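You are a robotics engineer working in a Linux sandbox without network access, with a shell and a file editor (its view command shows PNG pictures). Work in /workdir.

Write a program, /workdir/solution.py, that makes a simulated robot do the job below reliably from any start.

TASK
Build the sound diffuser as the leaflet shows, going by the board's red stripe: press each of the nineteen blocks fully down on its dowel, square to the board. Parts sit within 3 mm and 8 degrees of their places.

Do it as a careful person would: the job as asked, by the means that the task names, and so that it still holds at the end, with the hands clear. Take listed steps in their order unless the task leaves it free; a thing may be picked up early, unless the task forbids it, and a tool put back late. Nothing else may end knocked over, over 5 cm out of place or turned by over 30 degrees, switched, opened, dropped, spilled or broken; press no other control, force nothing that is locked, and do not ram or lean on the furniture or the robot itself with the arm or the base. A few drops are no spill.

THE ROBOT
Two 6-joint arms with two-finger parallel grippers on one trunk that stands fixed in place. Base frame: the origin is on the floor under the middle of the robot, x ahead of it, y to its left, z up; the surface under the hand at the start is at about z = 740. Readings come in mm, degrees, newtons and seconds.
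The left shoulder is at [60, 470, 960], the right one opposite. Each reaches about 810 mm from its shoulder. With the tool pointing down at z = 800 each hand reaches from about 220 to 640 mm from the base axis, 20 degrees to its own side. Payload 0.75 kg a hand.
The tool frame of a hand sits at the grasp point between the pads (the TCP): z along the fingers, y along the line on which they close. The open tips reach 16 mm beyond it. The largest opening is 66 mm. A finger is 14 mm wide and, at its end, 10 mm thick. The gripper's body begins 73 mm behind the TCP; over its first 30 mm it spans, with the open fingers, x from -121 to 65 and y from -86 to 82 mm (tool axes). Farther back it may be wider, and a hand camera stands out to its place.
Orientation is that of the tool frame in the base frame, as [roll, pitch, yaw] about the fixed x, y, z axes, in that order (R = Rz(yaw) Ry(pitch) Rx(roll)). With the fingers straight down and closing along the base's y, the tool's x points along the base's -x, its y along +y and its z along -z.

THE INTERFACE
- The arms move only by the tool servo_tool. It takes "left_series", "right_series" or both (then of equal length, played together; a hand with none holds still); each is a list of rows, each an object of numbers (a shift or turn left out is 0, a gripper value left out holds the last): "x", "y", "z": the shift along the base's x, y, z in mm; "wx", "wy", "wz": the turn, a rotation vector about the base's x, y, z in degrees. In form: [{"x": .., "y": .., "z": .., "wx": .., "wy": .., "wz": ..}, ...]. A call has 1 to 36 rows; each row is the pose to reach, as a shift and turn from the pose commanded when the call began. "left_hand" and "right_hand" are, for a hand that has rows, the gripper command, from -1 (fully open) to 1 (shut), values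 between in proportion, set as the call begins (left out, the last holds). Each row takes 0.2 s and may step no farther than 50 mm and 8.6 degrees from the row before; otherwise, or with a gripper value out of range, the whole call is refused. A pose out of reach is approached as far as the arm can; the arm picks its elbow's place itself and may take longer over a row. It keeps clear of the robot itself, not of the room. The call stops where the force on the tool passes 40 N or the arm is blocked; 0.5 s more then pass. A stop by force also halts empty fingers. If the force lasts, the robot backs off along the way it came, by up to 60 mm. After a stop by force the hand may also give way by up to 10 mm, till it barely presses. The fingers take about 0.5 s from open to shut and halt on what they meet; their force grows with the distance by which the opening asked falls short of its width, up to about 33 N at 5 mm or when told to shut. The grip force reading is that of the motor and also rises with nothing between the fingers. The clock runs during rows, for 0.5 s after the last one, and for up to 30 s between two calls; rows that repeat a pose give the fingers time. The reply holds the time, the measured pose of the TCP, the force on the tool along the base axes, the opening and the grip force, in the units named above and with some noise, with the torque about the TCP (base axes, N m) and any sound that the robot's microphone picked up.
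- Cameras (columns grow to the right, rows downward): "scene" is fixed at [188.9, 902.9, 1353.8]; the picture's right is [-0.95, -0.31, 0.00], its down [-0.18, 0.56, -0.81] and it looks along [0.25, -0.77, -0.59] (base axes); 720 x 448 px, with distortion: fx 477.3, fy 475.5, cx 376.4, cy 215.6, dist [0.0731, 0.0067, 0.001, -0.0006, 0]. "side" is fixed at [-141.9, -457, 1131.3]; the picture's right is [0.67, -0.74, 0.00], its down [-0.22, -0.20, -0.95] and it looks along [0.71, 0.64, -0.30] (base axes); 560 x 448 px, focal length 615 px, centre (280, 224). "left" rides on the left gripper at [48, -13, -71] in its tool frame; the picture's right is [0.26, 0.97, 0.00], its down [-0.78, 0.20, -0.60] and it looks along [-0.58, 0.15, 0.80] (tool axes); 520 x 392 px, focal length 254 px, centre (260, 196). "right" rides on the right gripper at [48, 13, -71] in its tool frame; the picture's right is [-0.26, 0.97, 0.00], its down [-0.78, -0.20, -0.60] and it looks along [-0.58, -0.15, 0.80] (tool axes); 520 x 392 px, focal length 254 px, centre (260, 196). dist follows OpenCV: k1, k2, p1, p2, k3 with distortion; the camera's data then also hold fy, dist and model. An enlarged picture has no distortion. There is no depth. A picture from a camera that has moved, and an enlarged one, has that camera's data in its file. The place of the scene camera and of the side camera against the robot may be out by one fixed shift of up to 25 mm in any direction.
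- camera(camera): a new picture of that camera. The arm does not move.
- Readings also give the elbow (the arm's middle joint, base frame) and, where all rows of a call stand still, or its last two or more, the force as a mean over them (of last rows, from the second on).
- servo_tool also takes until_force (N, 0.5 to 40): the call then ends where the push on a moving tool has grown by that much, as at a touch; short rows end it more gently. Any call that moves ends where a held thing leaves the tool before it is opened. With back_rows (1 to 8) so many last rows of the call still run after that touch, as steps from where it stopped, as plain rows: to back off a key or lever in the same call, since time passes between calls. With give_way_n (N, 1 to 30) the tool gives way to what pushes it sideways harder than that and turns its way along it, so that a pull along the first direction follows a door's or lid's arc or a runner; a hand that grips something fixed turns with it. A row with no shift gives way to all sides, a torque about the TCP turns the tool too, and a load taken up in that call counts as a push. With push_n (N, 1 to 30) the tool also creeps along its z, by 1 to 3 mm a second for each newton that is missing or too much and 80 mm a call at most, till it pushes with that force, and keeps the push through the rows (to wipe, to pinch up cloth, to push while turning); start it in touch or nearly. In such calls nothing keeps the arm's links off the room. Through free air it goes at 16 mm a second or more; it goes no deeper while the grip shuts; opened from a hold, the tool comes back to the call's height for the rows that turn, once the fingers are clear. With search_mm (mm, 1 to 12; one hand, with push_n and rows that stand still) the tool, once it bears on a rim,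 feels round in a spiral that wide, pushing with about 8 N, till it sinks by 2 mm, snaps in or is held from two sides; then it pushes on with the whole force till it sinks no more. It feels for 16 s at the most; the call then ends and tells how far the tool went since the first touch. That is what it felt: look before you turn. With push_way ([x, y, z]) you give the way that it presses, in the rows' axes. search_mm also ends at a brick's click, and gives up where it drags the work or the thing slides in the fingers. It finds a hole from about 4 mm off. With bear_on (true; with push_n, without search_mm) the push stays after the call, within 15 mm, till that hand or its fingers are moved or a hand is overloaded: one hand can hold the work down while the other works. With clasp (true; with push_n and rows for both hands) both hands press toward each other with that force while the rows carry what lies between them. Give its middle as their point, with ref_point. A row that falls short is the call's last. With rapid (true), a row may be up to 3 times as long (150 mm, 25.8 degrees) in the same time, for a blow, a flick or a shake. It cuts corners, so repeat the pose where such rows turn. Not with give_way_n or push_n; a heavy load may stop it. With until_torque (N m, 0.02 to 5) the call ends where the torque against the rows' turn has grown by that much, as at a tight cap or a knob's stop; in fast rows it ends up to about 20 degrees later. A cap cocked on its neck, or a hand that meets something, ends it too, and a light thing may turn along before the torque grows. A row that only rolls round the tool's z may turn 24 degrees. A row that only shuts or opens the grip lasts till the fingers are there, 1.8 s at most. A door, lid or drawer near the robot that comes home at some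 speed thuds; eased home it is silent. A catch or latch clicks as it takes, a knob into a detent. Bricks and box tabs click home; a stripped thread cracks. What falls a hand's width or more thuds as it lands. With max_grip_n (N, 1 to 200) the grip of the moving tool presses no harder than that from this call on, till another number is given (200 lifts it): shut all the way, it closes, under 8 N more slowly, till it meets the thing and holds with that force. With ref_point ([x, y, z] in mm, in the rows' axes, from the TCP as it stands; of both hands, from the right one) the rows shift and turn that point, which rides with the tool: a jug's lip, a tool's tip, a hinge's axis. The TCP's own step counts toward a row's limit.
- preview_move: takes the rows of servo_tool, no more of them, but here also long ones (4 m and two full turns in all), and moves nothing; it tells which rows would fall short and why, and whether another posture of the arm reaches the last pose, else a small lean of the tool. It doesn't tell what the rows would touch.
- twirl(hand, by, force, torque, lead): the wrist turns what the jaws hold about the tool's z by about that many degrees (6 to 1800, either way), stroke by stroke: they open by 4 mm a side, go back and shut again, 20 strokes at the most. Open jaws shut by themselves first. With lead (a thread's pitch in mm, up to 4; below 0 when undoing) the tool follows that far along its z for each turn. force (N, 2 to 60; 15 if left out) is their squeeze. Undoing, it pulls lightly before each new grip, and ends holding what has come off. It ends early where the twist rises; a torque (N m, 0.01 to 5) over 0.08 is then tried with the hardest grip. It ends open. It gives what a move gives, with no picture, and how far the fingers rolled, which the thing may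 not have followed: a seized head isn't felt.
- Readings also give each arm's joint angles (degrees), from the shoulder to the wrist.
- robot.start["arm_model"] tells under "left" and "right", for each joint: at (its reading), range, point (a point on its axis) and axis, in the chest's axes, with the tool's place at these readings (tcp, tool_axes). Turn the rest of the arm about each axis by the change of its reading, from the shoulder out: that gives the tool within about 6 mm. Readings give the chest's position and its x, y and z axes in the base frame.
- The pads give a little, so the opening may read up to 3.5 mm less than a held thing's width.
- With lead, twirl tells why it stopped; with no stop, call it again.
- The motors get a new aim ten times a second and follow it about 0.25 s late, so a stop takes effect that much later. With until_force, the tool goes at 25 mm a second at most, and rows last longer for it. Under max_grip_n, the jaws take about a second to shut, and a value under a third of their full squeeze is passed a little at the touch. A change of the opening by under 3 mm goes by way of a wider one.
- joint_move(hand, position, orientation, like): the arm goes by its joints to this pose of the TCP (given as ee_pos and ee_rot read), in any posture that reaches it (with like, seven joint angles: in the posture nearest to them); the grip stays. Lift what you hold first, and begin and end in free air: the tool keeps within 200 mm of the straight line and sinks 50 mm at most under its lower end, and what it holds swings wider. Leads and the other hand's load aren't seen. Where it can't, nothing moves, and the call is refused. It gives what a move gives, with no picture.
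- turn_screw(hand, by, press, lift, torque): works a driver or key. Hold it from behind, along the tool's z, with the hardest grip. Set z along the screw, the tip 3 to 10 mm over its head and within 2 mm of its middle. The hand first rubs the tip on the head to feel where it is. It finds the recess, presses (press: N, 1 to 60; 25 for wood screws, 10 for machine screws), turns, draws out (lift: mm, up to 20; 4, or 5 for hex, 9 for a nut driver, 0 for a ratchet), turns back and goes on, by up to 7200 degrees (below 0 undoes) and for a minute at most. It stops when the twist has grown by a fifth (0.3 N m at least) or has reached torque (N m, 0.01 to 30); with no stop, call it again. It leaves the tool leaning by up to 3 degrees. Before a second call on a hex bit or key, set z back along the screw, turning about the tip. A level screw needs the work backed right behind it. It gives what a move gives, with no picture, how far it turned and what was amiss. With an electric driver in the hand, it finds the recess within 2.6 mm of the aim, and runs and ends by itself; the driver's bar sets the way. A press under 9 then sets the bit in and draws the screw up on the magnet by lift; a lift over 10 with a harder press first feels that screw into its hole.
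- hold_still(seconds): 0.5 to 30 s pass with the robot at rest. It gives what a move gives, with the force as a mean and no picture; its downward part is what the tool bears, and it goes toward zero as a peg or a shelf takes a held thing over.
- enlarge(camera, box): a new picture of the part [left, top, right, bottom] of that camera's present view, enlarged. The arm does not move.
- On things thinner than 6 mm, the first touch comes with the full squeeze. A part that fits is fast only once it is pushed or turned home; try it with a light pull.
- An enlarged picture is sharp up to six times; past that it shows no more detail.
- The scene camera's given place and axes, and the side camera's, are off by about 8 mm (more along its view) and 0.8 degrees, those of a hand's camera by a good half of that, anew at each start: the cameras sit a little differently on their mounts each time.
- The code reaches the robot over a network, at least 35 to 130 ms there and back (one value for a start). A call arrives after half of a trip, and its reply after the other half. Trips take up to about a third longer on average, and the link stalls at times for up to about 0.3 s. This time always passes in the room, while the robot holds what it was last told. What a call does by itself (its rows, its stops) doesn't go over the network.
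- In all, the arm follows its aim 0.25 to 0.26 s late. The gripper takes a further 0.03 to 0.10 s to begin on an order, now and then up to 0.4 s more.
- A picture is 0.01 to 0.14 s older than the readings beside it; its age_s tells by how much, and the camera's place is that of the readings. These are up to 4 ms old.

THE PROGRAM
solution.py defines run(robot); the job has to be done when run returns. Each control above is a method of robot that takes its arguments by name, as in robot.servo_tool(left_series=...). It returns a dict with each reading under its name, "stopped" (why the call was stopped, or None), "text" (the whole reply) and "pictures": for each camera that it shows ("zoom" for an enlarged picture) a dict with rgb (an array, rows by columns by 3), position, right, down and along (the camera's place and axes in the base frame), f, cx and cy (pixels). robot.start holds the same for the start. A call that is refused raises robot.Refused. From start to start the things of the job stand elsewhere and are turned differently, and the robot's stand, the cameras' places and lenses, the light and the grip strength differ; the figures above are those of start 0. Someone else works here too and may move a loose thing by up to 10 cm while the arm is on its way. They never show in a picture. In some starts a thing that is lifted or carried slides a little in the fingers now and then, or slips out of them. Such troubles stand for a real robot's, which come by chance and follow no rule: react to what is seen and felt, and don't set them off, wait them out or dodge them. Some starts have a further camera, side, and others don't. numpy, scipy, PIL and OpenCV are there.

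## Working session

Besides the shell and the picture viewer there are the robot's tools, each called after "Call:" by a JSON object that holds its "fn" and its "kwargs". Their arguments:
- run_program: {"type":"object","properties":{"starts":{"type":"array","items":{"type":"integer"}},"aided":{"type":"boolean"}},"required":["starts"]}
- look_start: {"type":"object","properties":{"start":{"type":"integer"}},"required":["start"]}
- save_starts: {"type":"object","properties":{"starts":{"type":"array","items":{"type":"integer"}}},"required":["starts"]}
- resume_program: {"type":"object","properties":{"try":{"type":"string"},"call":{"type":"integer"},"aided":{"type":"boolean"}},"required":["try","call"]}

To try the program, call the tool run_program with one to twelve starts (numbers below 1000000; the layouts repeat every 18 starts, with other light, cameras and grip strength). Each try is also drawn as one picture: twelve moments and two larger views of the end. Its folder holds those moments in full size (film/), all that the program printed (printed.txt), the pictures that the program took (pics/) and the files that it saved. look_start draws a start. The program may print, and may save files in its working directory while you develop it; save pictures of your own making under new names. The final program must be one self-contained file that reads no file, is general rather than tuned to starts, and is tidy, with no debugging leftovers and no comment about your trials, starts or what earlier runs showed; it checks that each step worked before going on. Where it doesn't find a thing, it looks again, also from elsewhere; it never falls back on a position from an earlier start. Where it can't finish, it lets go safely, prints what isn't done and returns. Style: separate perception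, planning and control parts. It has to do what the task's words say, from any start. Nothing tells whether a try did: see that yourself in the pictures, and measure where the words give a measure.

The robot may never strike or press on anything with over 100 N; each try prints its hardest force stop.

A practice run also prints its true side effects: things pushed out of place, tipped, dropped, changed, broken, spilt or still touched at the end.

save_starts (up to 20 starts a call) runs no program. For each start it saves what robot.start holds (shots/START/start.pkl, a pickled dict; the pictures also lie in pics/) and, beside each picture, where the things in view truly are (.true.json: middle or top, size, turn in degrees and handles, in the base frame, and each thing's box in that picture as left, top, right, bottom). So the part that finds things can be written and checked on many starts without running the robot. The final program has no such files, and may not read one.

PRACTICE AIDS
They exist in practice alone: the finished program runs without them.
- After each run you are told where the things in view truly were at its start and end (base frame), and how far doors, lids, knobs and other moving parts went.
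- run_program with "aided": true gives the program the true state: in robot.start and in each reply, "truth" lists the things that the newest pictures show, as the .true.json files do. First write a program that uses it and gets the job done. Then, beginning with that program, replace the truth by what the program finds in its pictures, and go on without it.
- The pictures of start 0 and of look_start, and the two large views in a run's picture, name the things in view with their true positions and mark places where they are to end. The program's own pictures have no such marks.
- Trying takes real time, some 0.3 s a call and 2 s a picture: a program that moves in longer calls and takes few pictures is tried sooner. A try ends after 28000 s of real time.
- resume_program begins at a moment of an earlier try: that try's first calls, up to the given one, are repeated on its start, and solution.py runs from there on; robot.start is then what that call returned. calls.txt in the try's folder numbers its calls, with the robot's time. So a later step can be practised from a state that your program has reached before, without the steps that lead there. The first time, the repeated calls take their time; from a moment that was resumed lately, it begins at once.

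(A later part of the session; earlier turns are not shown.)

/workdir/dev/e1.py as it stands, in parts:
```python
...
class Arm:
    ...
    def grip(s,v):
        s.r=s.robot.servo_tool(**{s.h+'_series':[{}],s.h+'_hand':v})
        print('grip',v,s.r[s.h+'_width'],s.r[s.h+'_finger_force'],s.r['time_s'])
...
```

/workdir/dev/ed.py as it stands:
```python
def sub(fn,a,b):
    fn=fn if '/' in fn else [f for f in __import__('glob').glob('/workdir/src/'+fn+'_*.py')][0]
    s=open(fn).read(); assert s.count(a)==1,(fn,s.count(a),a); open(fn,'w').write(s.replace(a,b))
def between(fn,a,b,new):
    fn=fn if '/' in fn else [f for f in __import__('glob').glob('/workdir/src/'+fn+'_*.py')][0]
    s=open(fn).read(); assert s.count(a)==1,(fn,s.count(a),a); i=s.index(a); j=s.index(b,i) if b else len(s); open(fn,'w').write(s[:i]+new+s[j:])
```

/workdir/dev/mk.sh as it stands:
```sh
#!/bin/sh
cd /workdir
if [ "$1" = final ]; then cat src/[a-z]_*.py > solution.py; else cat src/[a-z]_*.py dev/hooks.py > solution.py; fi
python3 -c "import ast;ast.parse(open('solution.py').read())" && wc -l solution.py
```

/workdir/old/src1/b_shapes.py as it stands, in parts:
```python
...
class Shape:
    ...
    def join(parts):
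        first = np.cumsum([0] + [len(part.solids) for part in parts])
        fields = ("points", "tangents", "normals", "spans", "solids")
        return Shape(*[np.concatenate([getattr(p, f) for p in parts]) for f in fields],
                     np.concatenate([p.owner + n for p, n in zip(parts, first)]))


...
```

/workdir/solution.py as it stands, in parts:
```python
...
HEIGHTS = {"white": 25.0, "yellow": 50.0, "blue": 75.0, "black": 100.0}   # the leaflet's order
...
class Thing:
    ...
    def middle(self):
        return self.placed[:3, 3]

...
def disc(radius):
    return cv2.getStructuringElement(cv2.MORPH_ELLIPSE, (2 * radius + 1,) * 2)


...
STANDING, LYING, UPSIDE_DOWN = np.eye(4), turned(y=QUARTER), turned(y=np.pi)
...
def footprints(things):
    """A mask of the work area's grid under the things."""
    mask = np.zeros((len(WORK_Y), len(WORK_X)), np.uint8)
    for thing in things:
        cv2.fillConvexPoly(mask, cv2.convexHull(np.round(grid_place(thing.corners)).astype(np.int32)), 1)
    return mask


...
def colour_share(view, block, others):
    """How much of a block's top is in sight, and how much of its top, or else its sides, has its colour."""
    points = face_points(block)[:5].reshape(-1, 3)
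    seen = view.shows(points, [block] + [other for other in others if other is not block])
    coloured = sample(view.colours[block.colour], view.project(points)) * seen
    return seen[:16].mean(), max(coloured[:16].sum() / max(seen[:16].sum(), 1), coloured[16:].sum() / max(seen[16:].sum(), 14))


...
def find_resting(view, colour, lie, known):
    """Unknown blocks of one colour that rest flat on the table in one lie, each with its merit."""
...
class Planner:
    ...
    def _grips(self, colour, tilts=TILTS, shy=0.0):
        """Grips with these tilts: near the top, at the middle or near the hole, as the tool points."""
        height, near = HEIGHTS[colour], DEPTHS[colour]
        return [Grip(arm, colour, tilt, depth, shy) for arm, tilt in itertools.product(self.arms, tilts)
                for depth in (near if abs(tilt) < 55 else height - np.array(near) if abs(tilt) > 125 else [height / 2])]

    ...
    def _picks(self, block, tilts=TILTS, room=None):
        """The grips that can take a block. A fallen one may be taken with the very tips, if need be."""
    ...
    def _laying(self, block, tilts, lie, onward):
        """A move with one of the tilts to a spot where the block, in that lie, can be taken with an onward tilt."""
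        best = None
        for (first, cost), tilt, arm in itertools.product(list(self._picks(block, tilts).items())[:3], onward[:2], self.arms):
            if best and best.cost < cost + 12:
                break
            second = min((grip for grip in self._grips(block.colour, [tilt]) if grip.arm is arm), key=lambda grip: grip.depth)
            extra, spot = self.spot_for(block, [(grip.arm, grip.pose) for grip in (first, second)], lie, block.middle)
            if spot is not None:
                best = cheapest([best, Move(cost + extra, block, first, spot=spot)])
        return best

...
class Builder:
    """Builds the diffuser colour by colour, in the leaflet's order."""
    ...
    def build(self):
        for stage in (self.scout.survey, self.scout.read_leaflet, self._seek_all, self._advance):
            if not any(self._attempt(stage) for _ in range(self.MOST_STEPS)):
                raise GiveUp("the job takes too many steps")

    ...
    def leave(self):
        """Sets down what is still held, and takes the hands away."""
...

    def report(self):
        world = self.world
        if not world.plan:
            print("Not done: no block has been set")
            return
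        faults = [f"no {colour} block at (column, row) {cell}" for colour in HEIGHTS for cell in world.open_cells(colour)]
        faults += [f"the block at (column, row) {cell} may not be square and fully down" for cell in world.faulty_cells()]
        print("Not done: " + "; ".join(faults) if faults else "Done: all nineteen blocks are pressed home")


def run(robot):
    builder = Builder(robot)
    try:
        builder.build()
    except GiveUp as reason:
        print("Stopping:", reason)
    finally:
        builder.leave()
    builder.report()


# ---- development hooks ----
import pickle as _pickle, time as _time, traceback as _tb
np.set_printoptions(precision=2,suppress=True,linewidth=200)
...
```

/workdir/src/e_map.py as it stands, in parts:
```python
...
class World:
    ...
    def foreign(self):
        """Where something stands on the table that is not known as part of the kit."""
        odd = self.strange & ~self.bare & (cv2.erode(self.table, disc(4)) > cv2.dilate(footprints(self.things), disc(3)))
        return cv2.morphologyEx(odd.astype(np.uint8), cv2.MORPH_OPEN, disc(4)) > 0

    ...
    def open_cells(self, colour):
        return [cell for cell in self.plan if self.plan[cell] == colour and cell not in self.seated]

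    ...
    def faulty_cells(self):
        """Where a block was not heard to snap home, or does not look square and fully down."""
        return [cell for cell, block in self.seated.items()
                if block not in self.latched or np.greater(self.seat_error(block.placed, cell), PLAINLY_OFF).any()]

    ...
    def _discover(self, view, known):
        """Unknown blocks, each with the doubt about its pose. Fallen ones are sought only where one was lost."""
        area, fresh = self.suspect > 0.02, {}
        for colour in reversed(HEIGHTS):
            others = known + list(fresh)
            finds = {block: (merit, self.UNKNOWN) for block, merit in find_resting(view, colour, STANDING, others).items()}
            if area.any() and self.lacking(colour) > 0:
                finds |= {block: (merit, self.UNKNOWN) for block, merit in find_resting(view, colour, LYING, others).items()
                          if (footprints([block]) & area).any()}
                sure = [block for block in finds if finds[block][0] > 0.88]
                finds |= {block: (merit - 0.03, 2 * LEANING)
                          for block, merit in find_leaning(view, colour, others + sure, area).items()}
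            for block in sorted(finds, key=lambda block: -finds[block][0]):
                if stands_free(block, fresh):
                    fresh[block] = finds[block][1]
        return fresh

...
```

```bash
cd /workdir; cat src/c_percept.py src/f_kin.py
```

```text
# ======================================================================================
# Perception: pictures, and fitting shapes to their edges
# ======================================================================================

EDGE_CONTRAST = 0.06
EDGE_BINS = 12
NO_SOLIDS = np.zeros((0, 6, 4))


def sample(image, pixels, method=cv2.INTER_LINEAR):
    """The image's values at an array of (column, row) places; zero outside."""
    flat = np.clip(pixels, -1e4, 1e4).reshape(-1, 2).astype(np.float32)
    width = 1024
    grid = np.zeros((len(flat) // width + 1, width, 2), np.float32)
    grid.reshape(-1, 2)[:len(flat)] = flat
    values = cv2.remap(image, grid, None, method).reshape(-1, *image.shape[2:])
    return values[:len(flat)].reshape(pixels.shape[:-1] + image.shape[2:])


def saturated(contrast):
    contrast = np.maximum(contrast, 0)
    return contrast ** 2 / (contrast ** 2 + EDGE_CONTRAST ** 2)


def disc(radius):
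    return cv2.getStructuringElement(cv2.MORPH_ELLIPSE, (2 * radius + 1,) * 2)


class View:
    """A picture, with its camera's pose as reported and as now believed."""

    def __init__(self, picture):
        self.picture = picture
        self.rgb = picture["rgb"][..., :3].astype(np.float32)
        self.f = picture["f"]
        self.centre = np.array([picture["cx"], picture["cy"]]) - 0.5
        self.size = np.array(self.rgb.shape[1::-1])
        axes = np.c_[picture["right"], picture["down"], picture["along"]]
        self.reported = pose_of(Rotation.from_matrix(axes).as_matrix(), picture["position"])
        self.pose = self.reported
        self.riders = NO_SOLIDS      # solids that ride with the camera, in its own frame
        self.grey = None             # the table's colour as this camera sees it
        self.smooth = cv2.GaussianBlur(self.rgb, (0, 0), 0.7)
        self.slopes = [cv2.Scharr(self.smooth, cv2.CV_32F, 1 - k, k) / 32 for k in (0, 1)]
        self.level = cv2.GaussianBlur(self.rgb.max(2), (0, 0), 4.0) + 25
        self._edge_maps = {}

    @property
    def eye(self):
        return self.pose[:3, 3]

    def of_mask(self, mask):
        """The same view with nothing but a mask in its picture."""
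        view = View(dict(self.picture, rgb=np.dstack([mask * 200] * 3)))
        view.pose, view.riders = self.pose, self.riders
        return view

    def project(self, points):
        local = (points - self.eye) @ self.pose[:3, :3]
        return local[..., :2] / np.maximum(local[..., 2:], 1.0) * self.f + self.centre

    def point_at(self, pixel, height):
        """The point at that height which the pixel shows."""
        ray = self.pose[:3, :3] @ np.r_[(pixel - self.centre) / self.f, 1]
        return self.eye + ray * (height - self.eye[2]) / min(ray[2], -0.05)

    def inside(self, pixels, border=3):
        return ((pixels > border) & (pixels < self.size - 1 - border)).all(-1)

    def across(self, points, tangents):
        """The pixels of edge points, and the unit steps across the edges there."""
        pixels = self.project(points)
        along = unit(self.project(points + 0.1 * tangents) - pixels)
        return pixels, along[..., ::-1] * [1, -1]

    def overlooks(self, thing):
        """Is the camera high enough over a thing to tell whether it is there?"""
        return unit(self.eye - thing.middle)[2] > 0.4

    def shows(self, points, things=()):
        """Which points lie in the picture with nothing in front of them."""
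        solids = np.concatenate([carry_planes(self.pose, self.riders)] + [t.solids for t in things])
        hidden = blocked(self.eye, points + 3 * unit(self.eye - points), solids, 0.0).any(1)
        return self.inside(self.project(points)) & ~hidden

    def add_riders(self, solids):
        self.riders = np.concatenate([self.riders, solids])
        self.__dict__.pop("past_riders", None)

    @cached_property
    def past_riders(self):
        """A mask of the pixels that the fingers and their load leave free."""
        grid = np.stack(np.meshgrid(*[np.arange(0, n, 4) + 1.5 for n in self.size]), -1)
        rays = np.c_[(grid.reshape(-1, 2) - self.centre) / self.f, np.ones(grid.size // 2)] * 400
        free = ~blocked(np.zeros(3), rays, self.riders, 1.5).any(1).reshape(grid.shape[:2])
        return cv2.resize(free.astype(np.float32), tuple(map(int, self.size)))

    def past(self, things):
        """A mask of the pixels that neither the riders nor these things cover."""
        mask = self.past_riders.copy()
        for thing in things:
            pixels = self.project(thing.corners)
            if np.abs(pixels).max() < 3000:
                cv2.fillConvexPoly(mask, cv2.convexHull(np.round(pixels).astype(np.int32)), 0.0)
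        return mask

    @cached_property
    def colours(self):
        """A mask for each colour of the kit, and one for the bare table."""
        tint = cv2.GaussianBlur(self.smooth, (0, 0), 0.8) / self.grey.astype(np.float32)
        red, green, blue = np.maximum(tint, 0.02).transpose(2, 0, 1)
        light, green, blue = tint.max(2), green / red, blue / red
        greyish = (blue > 0.8) & (blue < 1.2) & (light > 0.62) & (self.past_riders > 0.9)
        white = ((light > 1.14 * self._local_middle(light, greyish, np.arange(0.6, 2.2, 0.05)))
                 & (blue > 0.78) & (blue < self._local_middle(blue, greyish, np.arange(1.0, 1.15, 0.02))))
        masks = {
            "white": white,
            "yellow": (blue < 0.43) & (green > 0.58) & (light > 0.35),
            "blue": (blue > 1.4) & (light > 0.25),
            "black": (light < 0.68) & (blue > 0.72) & (blue < 1.35),
            "red": (green < 0.52) & (light > 0.45),
            "brown": (blue > 0.38) & (blue < 0.7) & (green > 0.6) & (green < 0.82),
            "table": (light > 0.55) & (light < 1.4) & (blue > 0.91) & (blue < 1.15) & (green > 0.94) & ~white,
        }
        return {name: mask.astype(np.float32) for name, mask in masks.items()}

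    def _local_middle(self, values, counted, levels):
        """Among the levels, the middling one of the counted values within some two blocks' width of each pixel."""
        width = int(90 * self.f / max(self.eye[2] - TABLE_Z - 25, 80)) // 8 * 2 + 1
        values, counted = values[::4, ::4], counted[::4, ::4].astype(np.float32)
        half = cv2.blur(counted, (width, width)) / 2
        above = sum(cv2.blur(counted * (values > level), (width, width)) > half for level in levels)
        return cv2.resize(np.float32(levels[0] + (levels[1] - levels[0]) * (above - 0.5)), tuple(map(int, self.size)))

    def edge_maps(self, blur):
        """For each direction, how strong an edge lies at or near each pixel."""
        if blur not in self._edge_maps:
            dx, dy = self.slopes
            xx, xy, yy = [(a * b).sum(2) for a, b in ((dx, dx), (dx, dy), (dy, dy))]
            maps = []
            for angle in np.arange(EDGE_BINS) * np.pi / EDGE_BINS:
                c, s = float(np.cos(angle)), float(np.sin(angle))
                normal = np.maximum(c * c * xx + 2 * c * s * xy + s * s * yy, 0)
                other = np.maximum(xx + yy - normal, 0)
                strength = saturated((np.sqrt(normal) - 1.5 * np.sqrt(other)) / self.level)
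                maps.append(cv2.GaussianBlur(cv2.dilate(strength, disc(blur)), (0, 0), 0.6 * blur))
            self._edge_maps[blur] = np.array(maps)
        return self._edge_maps[blur]

    def edge_strength(self, pixels, normals, blur):
        bins = np.round(np.arctan2(normals[..., 1], normals[..., 0]) / np.pi * EDGE_BINS).astype(int)
        at = np.clip(np.round(pixels), 0, self.size - 1).astype(int)
        return self.edge_maps(blur)[bins % EDGE_BINS, at[..., 1], at[..., 0]]

    def edge_peaks(self, pixels, normals, reach):
        """Along each normal: the offsets of the picture's edges, and their strengths."""
        steps = np.arange(-reach - 0.5, reach + 0.6, 0.5)
        line = pixels[:, None] + normals[:, None] * steps[None, :, None]
        dx, dy = [sample(slope, line, cv2.INTER_CUBIC) for slope in self.slopes]
        nx, ny = normals[:, 0, None, None], normals[:, 1, None, None]
        slope = np.linalg.norm(dx * nx + dy * ny, axis=2)
        skew = np.linalg.norm(dy * nx - dx * ny, axis=2)
        before, here, after = slope[:, :-2], slope[:, 1:-1], slope[:, 2:]
        peak = (here >= before) & (here > after)
        fine = (after - before) / np.maximum(2 * (2 * here - before - after), 1e-6)
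        contrast = (here - 1.5 * skew[:, 1:-1]) / sample(self.level, line[:, 1:-1]).clip(25)
        return steps[1:-1] + 0.5 * np.clip(fine, -1, 1), np.where(peak, contrast, 0.0)


@dataclass
class Edges:
    """The edge points of some things that a view should show."""
    thing: np.ndarray       # for each point, the index of its thing
    local: np.ndarray
    tangents: np.ndarray

    def in_map(self, things):
        poses = np.array([thing.placed for thing in things])[self.thing]
        turn = poses[:, :3, :3]
        return (np.einsum("nij,nj->ni", turn, self.local) + poses[:, :3, 3],
                np.einsum("nij,nj->ni", turn, self.tangents))


def facing_edges(view, thing):
    """Which of a thing's edge points face the camera and stand clear of its other edges."""
    shape, pose = thing.shape, thing.placed
    facing = np.einsum("nfk,nk->nf", shape.normals, carry(inverse(pose), view.eye) - shape.points) > 0
    points = carry(pose, shape.points)
    pixels, normals = view.across(points, shape.tangents @ pose[:3, :3].T)
    opposite = view.project(points[:, None] + shape.spans @ pose[:3, :3].T)
    narrow = np.abs(np.einsum("nfk,nk->nf", opposite - pixels[:, None], normals)) < 3.0
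    crowded = (narrow & shape.spans.any(2)).any(1) & facing.all(1)
    return facing.any(1) & ~crowded


def visible_edges(view, things, others=(), framed=True):
    """Unless framed, neither the picture's border nor the riders hide anything."""
    solids = [thing.solids for thing in (*things, *others)]
    first = np.cumsum([0] + [len(group) for group in solids])
    solids = np.concatenate(solids + [carry_planes(view.pose, view.riders)] * framed)
    index, local, tangents = [], [], []
    for k, thing in enumerate(things):
        points = carry(thing.placed, thing.shape.points)
        chosen = np.flatnonzero(facing_edges(view, thing) & (view.inside(view.project(points)) | (not framed)))
        near = points[chosen] + 2.5 * unit(view.eye - points[chosen])
        hidden = blocked(view.eye, near, solids, 0.6)
        hidden[np.arange(len(chosen)), first[k] + thing.shape.owner[chosen]] = False
        chosen = chosen[~hidden.any(1)]
        index.append(np.full(len(chosen), k))
        local.append(thing.shape.points[chosen])
        tangents.append(thing.shape.tangents[chosen])
    return Edges(*map(np.concatenate, (index, local, tangents)))


def pixel_gradients(view, points, normals):
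    """How far each pixel moves along its normal as its point moves in the map."""
    local = (points - view.eye) @ view.pose[:3, :3]
    depth = np.maximum(local[:, 2:], 1.0)
    inward = -(normals * local[:, :2]).sum(1, keepdims=True) / depth
    return (np.c_[normals, inward] * view.f / depth) @ view.pose[:3, :3].T


def twist_columns(gradients, points, origin):
    return np.c_[gradients, np.cross(points - origin, gradients)]


def edge_jacobian(view, things, edges, points, normals):
    gradients = pixel_gradients(view, points, normals)
    matrix = np.zeros((len(points), 6 + 6 * len(things)))
    matrix[:, :6] = -twist_columns(gradients, points, view.eye)
    for k, thing in enumerate(things):
        mine = edges.thing == k
        columns = twist_columns(gradients[mine], points[mine], thing.middle)
        if thing.parent is not None:
            columns = columns @ np.kron(np.eye(2), thing.parent.pose[:3, :3])
            if thing.parent in things:
                p = things.index(thing.parent)
                matrix[mine, 6 * p + 6:6 * p + 12] = twist_columns(
                    gradients[mine], points[mine], thing.parent.middle)
        matrix[mine, 6 * k + 6:6 * k + 12] = columns
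    return matrix


@dataclass
class Fit:
    """How well a fit came out: for each thing, the edge points sought and the share that was found."""
    sought: dict
    found: dict
    step: np.ndarray            # the camera's twist from its prior pose, then each thing's
    covariance: np.ndarray

    def count(self, *things):
        return sum(self.sought.get(thing, 0) for thing in things)

    def share(self, *things):
        return sum(self.found.get(thing, 0) * self.count(thing) for thing in things) / max(self.count(*things), 1)


def refine(view, things, covariance, others=(), reaches=(7, 4, 2), priors=None):
    """Moves the camera and the things, as far as the covariance allows, till their edges match."""
    def from_priors():
        poses = [view.pose] + [thing.pose for thing in things]
        return np.concatenate([twist_between(prior, now) for prior, now in zip(priors, poses)])

    priors = priors or [view.pose] + [thing.pose for thing in things]
    firmness = np.linalg.inv(covariance)
    for reach in reaches:
        edges = visible_edges(view, things, others)
        start, normals = view.across(*edges.in_map(things))
        offsets, contrasts = view.edge_peaks(start, normals, reach)
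        appeal = saturated(contrasts) * np.sqrt(np.clip(contrasts, 0, 0.25))
        rows = np.arange(len(start))
        for width in np.geomspace(reach * 0.7, max(reach * 0.3, 0.7), 4):
            points, _ = edges.in_map(things)
            gaps = offsets - ((view.project(points) - start) * normals).sum(1)[:, None]
            best = (appeal * np.exp(-0.5 * (gaps / width) ** 2)).argmax(1)
            gap, strength = gaps[rows, best], saturated(contrasts[rows, best])
            weight = np.sqrt(strength) / (1 + (gap / width) ** 2) / (0.7 * width)
            matrix = edge_jacobian(view, things, edges, points, normals) * weight[:, None]
            normal = matrix.T @ matrix + firmness
            step = np.linalg.solve(normal, matrix.T @ (gap * weight) - firmness @ from_priors())
            view.pose = nudged(view.pose, step[:6])
            for thing, twist in zip(things, step[6:].reshape(-1, 6)):
                thing.adjust(twist)
    hits = (np.abs(gap) < 1.0) * np.minimum(2 * strength, 1)
    shares = {}
    for k, thing in enumerate(things):
        mine = edges.thing == k
        faint = (thing.colour == "white") & (points[mine, 2] < thing.middle[2] + 11)    # its sides are as grey as the table
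        shares[thing] = np.average(hits[mine], weights=1 - 0.7 * faint) if mine.any() else 0.0
    return Fit(dict(zip(things, np.bincount(edges.thing, minlength=len(things)))), shares,
               from_priors(), np.linalg.inv(normal))


def refine_one(view, thing, sigma, others=(), reaches=(5, 3, 2), camera_sigma=spread()):
    return refine(view, [thing], np.diag(np.r_[camera_sigma, sigma] ** 2), others, reaches)


def best_shift(view, things, reach, blur):
    """The shift in pixels that lays the things best on their edges and colours, and its score."""
    edges = visible_edges(view, things)
    if len(edges.thing) == 0:
        return np.zeros(2), 0.0
    pixels, normals = view.across(*edges.in_map(things))
    thinning = len(pixels) // 300 + 1
    steps = np.arange(-(reach // blur), reach // blur + 1) * blur
    shifts = np.stack(np.meshgrid(steps, steps), -1).reshape(-1, 1, 2)
    scores = view.edge_strength(pixels[::thinning] + shifts, normals[::thinning], blur).mean(1)
    faces = [(thing.colour, face_points(thing)[0]) for thing in things if thing.colour]
    matches = [sample(view.colours[colour], view.project(face[::3]) + shifts).mean(1)
               for colour, face in faces if view.shows(face, things).mean() > 0.7]
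    scores += np.sum(matches, 0) / (len(matches) + 4)
    scores *= 1 - 0.1 * (shifts[:, 0] ** 2).sum(1) / reach ** 2
    return shifts[scores.argmax(), 0], scores.max()


def aim_camera(view, things, doubt):
    """Turns the believed camera, by up to so many degrees, till the known things match."""
    start, tries = view.pose, []
    blur = 2 if doubt < 4 else 3
    for roll in np.arange(-(doubt // 2), doubt // 2 + 1) * 1.5 * DEG:
        view.pose = start @ turned(z=roll)
        shift, score = best_shift(view, things, int(doubt * DEG * view.f), blur)
        tries.append((score - 0.1 * abs(roll), view.pose @ turned(x=shift[1] / view.f, y=-shift[0] / view.f)))
    view.pose = max(tries, key=lambda entry: entry[0])[1]


def search(view, things, turns, places, blur, free, most=110):
    """Gives the first thing the turn and the place at which the things' edges match best."""
    root, middle, best = things[0], places.mean(0), (0.0, things[0].pose)
    for turn in turns:
        root.pose = shifted(*middle) @ turn
        points, tangents = visible_edges(view, things, framed=False).in_map(things)
        thinning = len(points) // most + 1
        pixels, normals = view.across(points[::thinning] + (places - middle)[:, None], tangents[::thinning])
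        seen = sample(free, pixels) > 0.5
        scores = (view.edge_strength(pixels, normals, blur) * seen).sum(1)
        scores /= np.maximum(seen.sum(1), 0.6 * seen.shape[1] + 1)
        if scores.max() > best[0]:
            best = scores.max(), shifted(*places[scores.argmax()]) @ turn
    score, root.pose = best
    return score


def fit_fingers(view, nominal, outline):
    """Moves the camera in the tool frame till the fingers' outline matches; gives the share that does."""
    points, tangents, _ = outline
    firmness = np.diag(spread(5, 5, 0.4, 0.4) ** -2)
    for reach in (6, 4, 3, 2, 2):
        pixels, normals = view.across(points, tangents)
        offsets, contrasts = view.edge_peaks(pixels, normals, reach)
        gap, contrast = offsets[np.arange(len(points)), contrasts.argmax(1)], contrasts.max(1)
        weight = (contrast > 0.12) * view.inside(pixels) / (1 + (3 * gap / reach) ** 2) / (0.4 * reach)
        matrix = -twist_columns(pixel_gradients(view, points, normals), points, view.eye) * weight[:, None]
        pull = firmness @ twist_between(view.pose, nominal)
        view.pose = nudged(view.pose, np.linalg.solve(matrix.T @ matrix + firmness, matrix.T @ (gap * weight) + pull))
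    return float(((contrast > 0.12) & (np.abs(gap) < 1.2)).mean())


def calibrate_mount(pictures, nominal, opening):
    """The camera's true pose in the tool frame, and its merit.

    In the mean of pictures from several places, the fingers alone stay sharp.
    """
    view = View(dict(pictures[0], rgb=np.mean([picture["rgb"] for picture in pictures], 0)))
    points, tangents, inward = outline = finger_outline(opening)
    view.pose = nominal
    shifts = np.array([s for s in itertools.product(np.arange(-15, 15.1, 1.5), repeat=3) if np.linalg.norm(s) < 17])
    brightness = cv2.GaussianBlur(np.clip(view.rgb.max(2), 30, 70), (0, 0), 1.5)
    outer, inner = [sample(brightness, view.project(points + way * inward - shifts[:, None])) for way in (-1.2, 1.2)]
    scores = (outer - inner).mean(1) / 40 + view.edge_strength(
        *view.across(points - shifts[:, None], tangents), 3).mean(1)
    tries = []
    for _ in range(8):
        shift = shifts[scores.argmax()]
        scores[np.linalg.norm(shifts - shift, axis=1) < 4] = -np.inf
        view.pose = shifted(*shift) @ nominal
        tries.append((fit_fingers(view, nominal, outline), view.pose))
    merit, mount = max(tries, key=lambda entry: entry[0])
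    return mount, merit

# ======================================================================================
# Planning: the arm's kinematics
# ======================================================================================

TOOL_DOWN = turned(y=np.pi)


class Chain:
    """An arm of six joints: turn, shoulder, elbow, and a roll-bend-roll wrist."""

    def __init__(self, model, chest):
        shoulder, elbow, wrist = (np.array(model["point"][k]) for k in (1, 3, 5))
        self.shoulder = shoulder + chest
        self.upper = np.linalg.norm(elbow - shoulder)
        self.fore = np.linalg.norm(wrist - elbow)
        self.hand = np.linalg.norm(np.array(model["tcp"]) - wrist)
        forearm = (wrist - elbow) / self.fore
        bend = np.arccos(forearm @ (elbow - shoulder) / self.upper)
        self.crank = model["at"][3] * DEG - bend
        self.limits = np.array([model["range"][k] for k in (0, 1, 3, 4, 5, 6)]) * DEG
        self.limits[2, 1] = 153 * DEG       # folded further, the wrist meets the arm's own foot

    def frames(self, joints):
        """The frame at each joint after its turn, and the tool's."""
        elbow = self.upper * np.array([np.sin(self.crank), 0, np.cos(self.crank)])
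        links = [self.shoulder, np.zeros(3), elbow, np.zeros(3), [0, 0, self.fore], np.zeros(3)]
        pose, frames = np.eye(4), []
        for link, axis, angle in zip(links, (2, 1, 1, 2, 1, 2), joints):
            pose = pose @ pose_of(rotation_of(np.eye(3)[axis] * angle), link)
            frames.append(pose)
        return frames + [pose @ shifted(z=self.hand)]

    def forward(self, joints):
        return self.frames(joints)[-1]

    def jacobian(self, joints):
        """The tool's twist for a small turn of each joint."""
        *frames, tool = self.frames(joints)
        axes = np.array([frame[:3, axis] for frame, axis in zip(frames, (2, 1, 1, 2, 1, 2))])
        arms = tool[:3, 3] - np.array([frame[:3, 3] for frame in frames])
        return np.c_[np.cross(axes, arms), axes].T

    def wrist(self, tool):
        return tool[:3, 3] - self.hand * tool[:3, 2] - self.shoulder

    def joints(self, tool):
        """The elbow-up joint angles for a tool pose; the arm is stretched if it is too far."""
        x, y, z = self.wrist(tool)
        a, b = self.upper, self.fore
        bend = np.arccos(np.clip((x * x + y * y + z * z - a * a - b * b) / (2 * a * b), -1, 1))
        upper = np.arctan2(np.hypot(x, y), z) - np.arctan2(b * np.sin(bend), a + b * np.cos(bend))
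        turn = np.arctan2(y, x)
        r = (rotation_of([0, 0, turn]) @ rotation_of([0, upper + bend, 0])).T @ tool[:3, :3]
        return np.array([turn, upper - self.crank, bend + self.crank, np.arctan2(r[1, 2], r[0, 2]),
                         np.arccos(np.clip(r[2, 2], -1, 1)), np.arctan2(r[2, 1], -r[2, 0])])

    def slack(self, joints):
        """By about how many mm a posture lies inside the range that the arm works well in."""
        a, b = self.upper, self.fore
        stretch = a + b - 5 - np.sqrt(a * a + b * b + 2 * a * b * np.cos(joints[2] - self.crank))
        room = min((joints - self.limits[:, 0]).min(), (self.limits[:, 1] - joints).min()) - 4 * DEG
        return min(stretch, 300 * room, 150 * (joints[4] - 10 * DEG), 60 * (115 * DEG - abs(joints[3])))

    def lag(self, joints, heading):
        """By how much each joint stays behind its command: its sag, and friction against its heading."""
        frames = self.frames(joints)
        upper, fore, hand = np.diff([frames[k][:3, 3] for k in (1, 2, 4, 6)], axis=0) @ frames[0][:3, 0] / 100
        lever = -self.jacobian(joints)[2] / 100
        sag = [0, -0.314 * upper - 0.191 * fore - 0.155 * hand, -0.141 * fore + 0.31 * hand,
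               -0.225 * lever[3], -0.082 * lever[4], 0]
        friction = np.array([0.168, 0.103 + 0.147 * abs(upper + fore), 0.345, 0.184, 0.234, 0.125])
        return (sag + heading * friction) * DEG
```

```bash
cd /workdir; grep -l Traceback runs/01[3-9]_*/printed.txt runs/02*/printed.txt; cat > /tmp/e.py <<'E'
exec(open('/workdir/dev/ed.py').read())
sub('c','''        faint = (thing.colour == "white") & (points[mine, 2] < thing.middle[2] + 11)    # its sides are as grey as the table
''','''        # A white block's sides are as grey as the table, so their edges count for less.
        faint = (thing.colour == "white") & (points[mine, 2] < thing.middle[2] + 11)
''')
sub('d','''    return seen[:16].mean(), max(coloured[:16].sum() / max(seen[:16].sum(), 1), coloured[16:].sum() / max(seen[16:].sum(), 14))
''','''    top = coloured[:16].sum() / max(seen[:16].sum(), 1)
    sides = coloured[16:].sum() / max(seen[16:].sum(), 14)
    return seen[:16].mean(), max(top, sides)
''')
sub('e','''        odd = self.strange & ~self.bare & (cv2.erode(self.table, disc(4)) > cv2.dilate(footprints(self.things), disc(3)))
''','''        unclaimed = cv2.erode(self.table, disc(4)) > cv2.dilate(footprints(self.things), disc(3))
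        odd = self.strange & ~self.bare & unclaimed
''')
sub('e','''            finds = {block: (merit, self.UNKNOWN) for block, merit in find_resting(view, colour, STANDING, others).items()}
''','''            finds = {block: (merit, self.UNKNOWN)
                     for block, merit in find_resting(view, colour, STANDING, others).items()}
''')
sub('e','''                finds |= {block: (merit, self.UNKNOWN) for block, merit in find_resting(view, colour, LYING, others).items()
''','''                finds |= {block: (merit, self.UNKNOWN)
                          for block, merit in find_resting(view, colour, LYING, others).items()
''')
sub('g','''        best = None
        for (first, cost), tilt, arm in itertools.product(list(self._picks(block, tilts).items())[:3], onward[:2], self.arms):
''','''        best, picks = None, list(self._picks(block, tilts).items())[:3]
        for (first, cost), tilt, arm in itertools.product(picks, onward[:2], self.arms):
''')
sub('g','''            second = min((grip for grip in self._grips(block.colour, [tilt]) if grip.arm is arm), key=lambda grip: grip.depth)
''','''            seconds = [grip for grip in self._grips(block.colour, [tilt]) if grip.arm is arm]
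            second = min(seconds, key=lambda grip: grip.depth)
''')
between('j','    def report(self):',None,'''    def report(self):
        world = self.world
        if not world.plan:
            print("Not done: no block has been set")
            return
        faults = [f"no {colour} block at {cell}" for colour in HEIGHTS for cell in world.open_cells(colour)]
        faults += [f"the block at {cell} may not be square and fully down" for cell in world.faulty_cells()]
        if faults:
            print("Not done (places as column and row, with row -2 at the stripe):", "; ".join(faults))
        else:
            print("Done: all nineteen blocks are pressed home")


def run(robot):
    builder = Builder(robot)
    try:
        builder.build()
    except GiveUp as reason:
        print("Stopping:", reason)
    finally:
        builder.leave()
        builder.report()
''')
E
python3 /tmp/e.py; awk 'length>120{print FILENAME": "FNR": "length}' src/*.py; head -3 src/f_kin.py | cat -A | cut -c1-20; tail -c 200 src/e_map.py | cat -A | tail -2; dev/mk.sh final; grep -n -i -E "trial|start[s ]|earlier|debug|truth|open\(|import " solution.py | grep -v -E "start = |starts|start,|start @|start\[|start\)|start\.|start \+|start:|- start|start -" | head -20; grep -n -B3 "^# =====" solution.py | grep -c "^[0-9]*-$"
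```

```text
$
# ==================
# Planning: the arm'
        self.strange |= seen & ~bare$
        self.suspect *= ~(seen & bare) & any(self.lacking(colour) > 0 for colour in HEIGHTS)$
2545 solution.py
7:import itertools
8:import re
9:from collections import Counter
10:from dataclasses import dataclass
11:from functools import cached_property, lru_cache
13:import cv2
14:import numpy as np
15:from scipy.spatial.transform import Rotation
1657:    """Shares of a way that is so many full steps long, with a gentle start and end."""
1987:        """Commands the present pose outright, so that rows start from a known one. Needs free air."""
21
```

```bash
cd /workdir; sed -i '1s/^/\n/' src/f_kin.py; dev/mk.sh final; cp -r src old/src_final1; cp solution.py old/solution_final1.py; python3 -c "import solution; print(solution.run)"; rm -rf __pycache__; grep -c "_say\|pickle\|imwrite" solution.py
```

```text
2546 solution.py
<function run at 0x7fbd3fec45e0>
0
```

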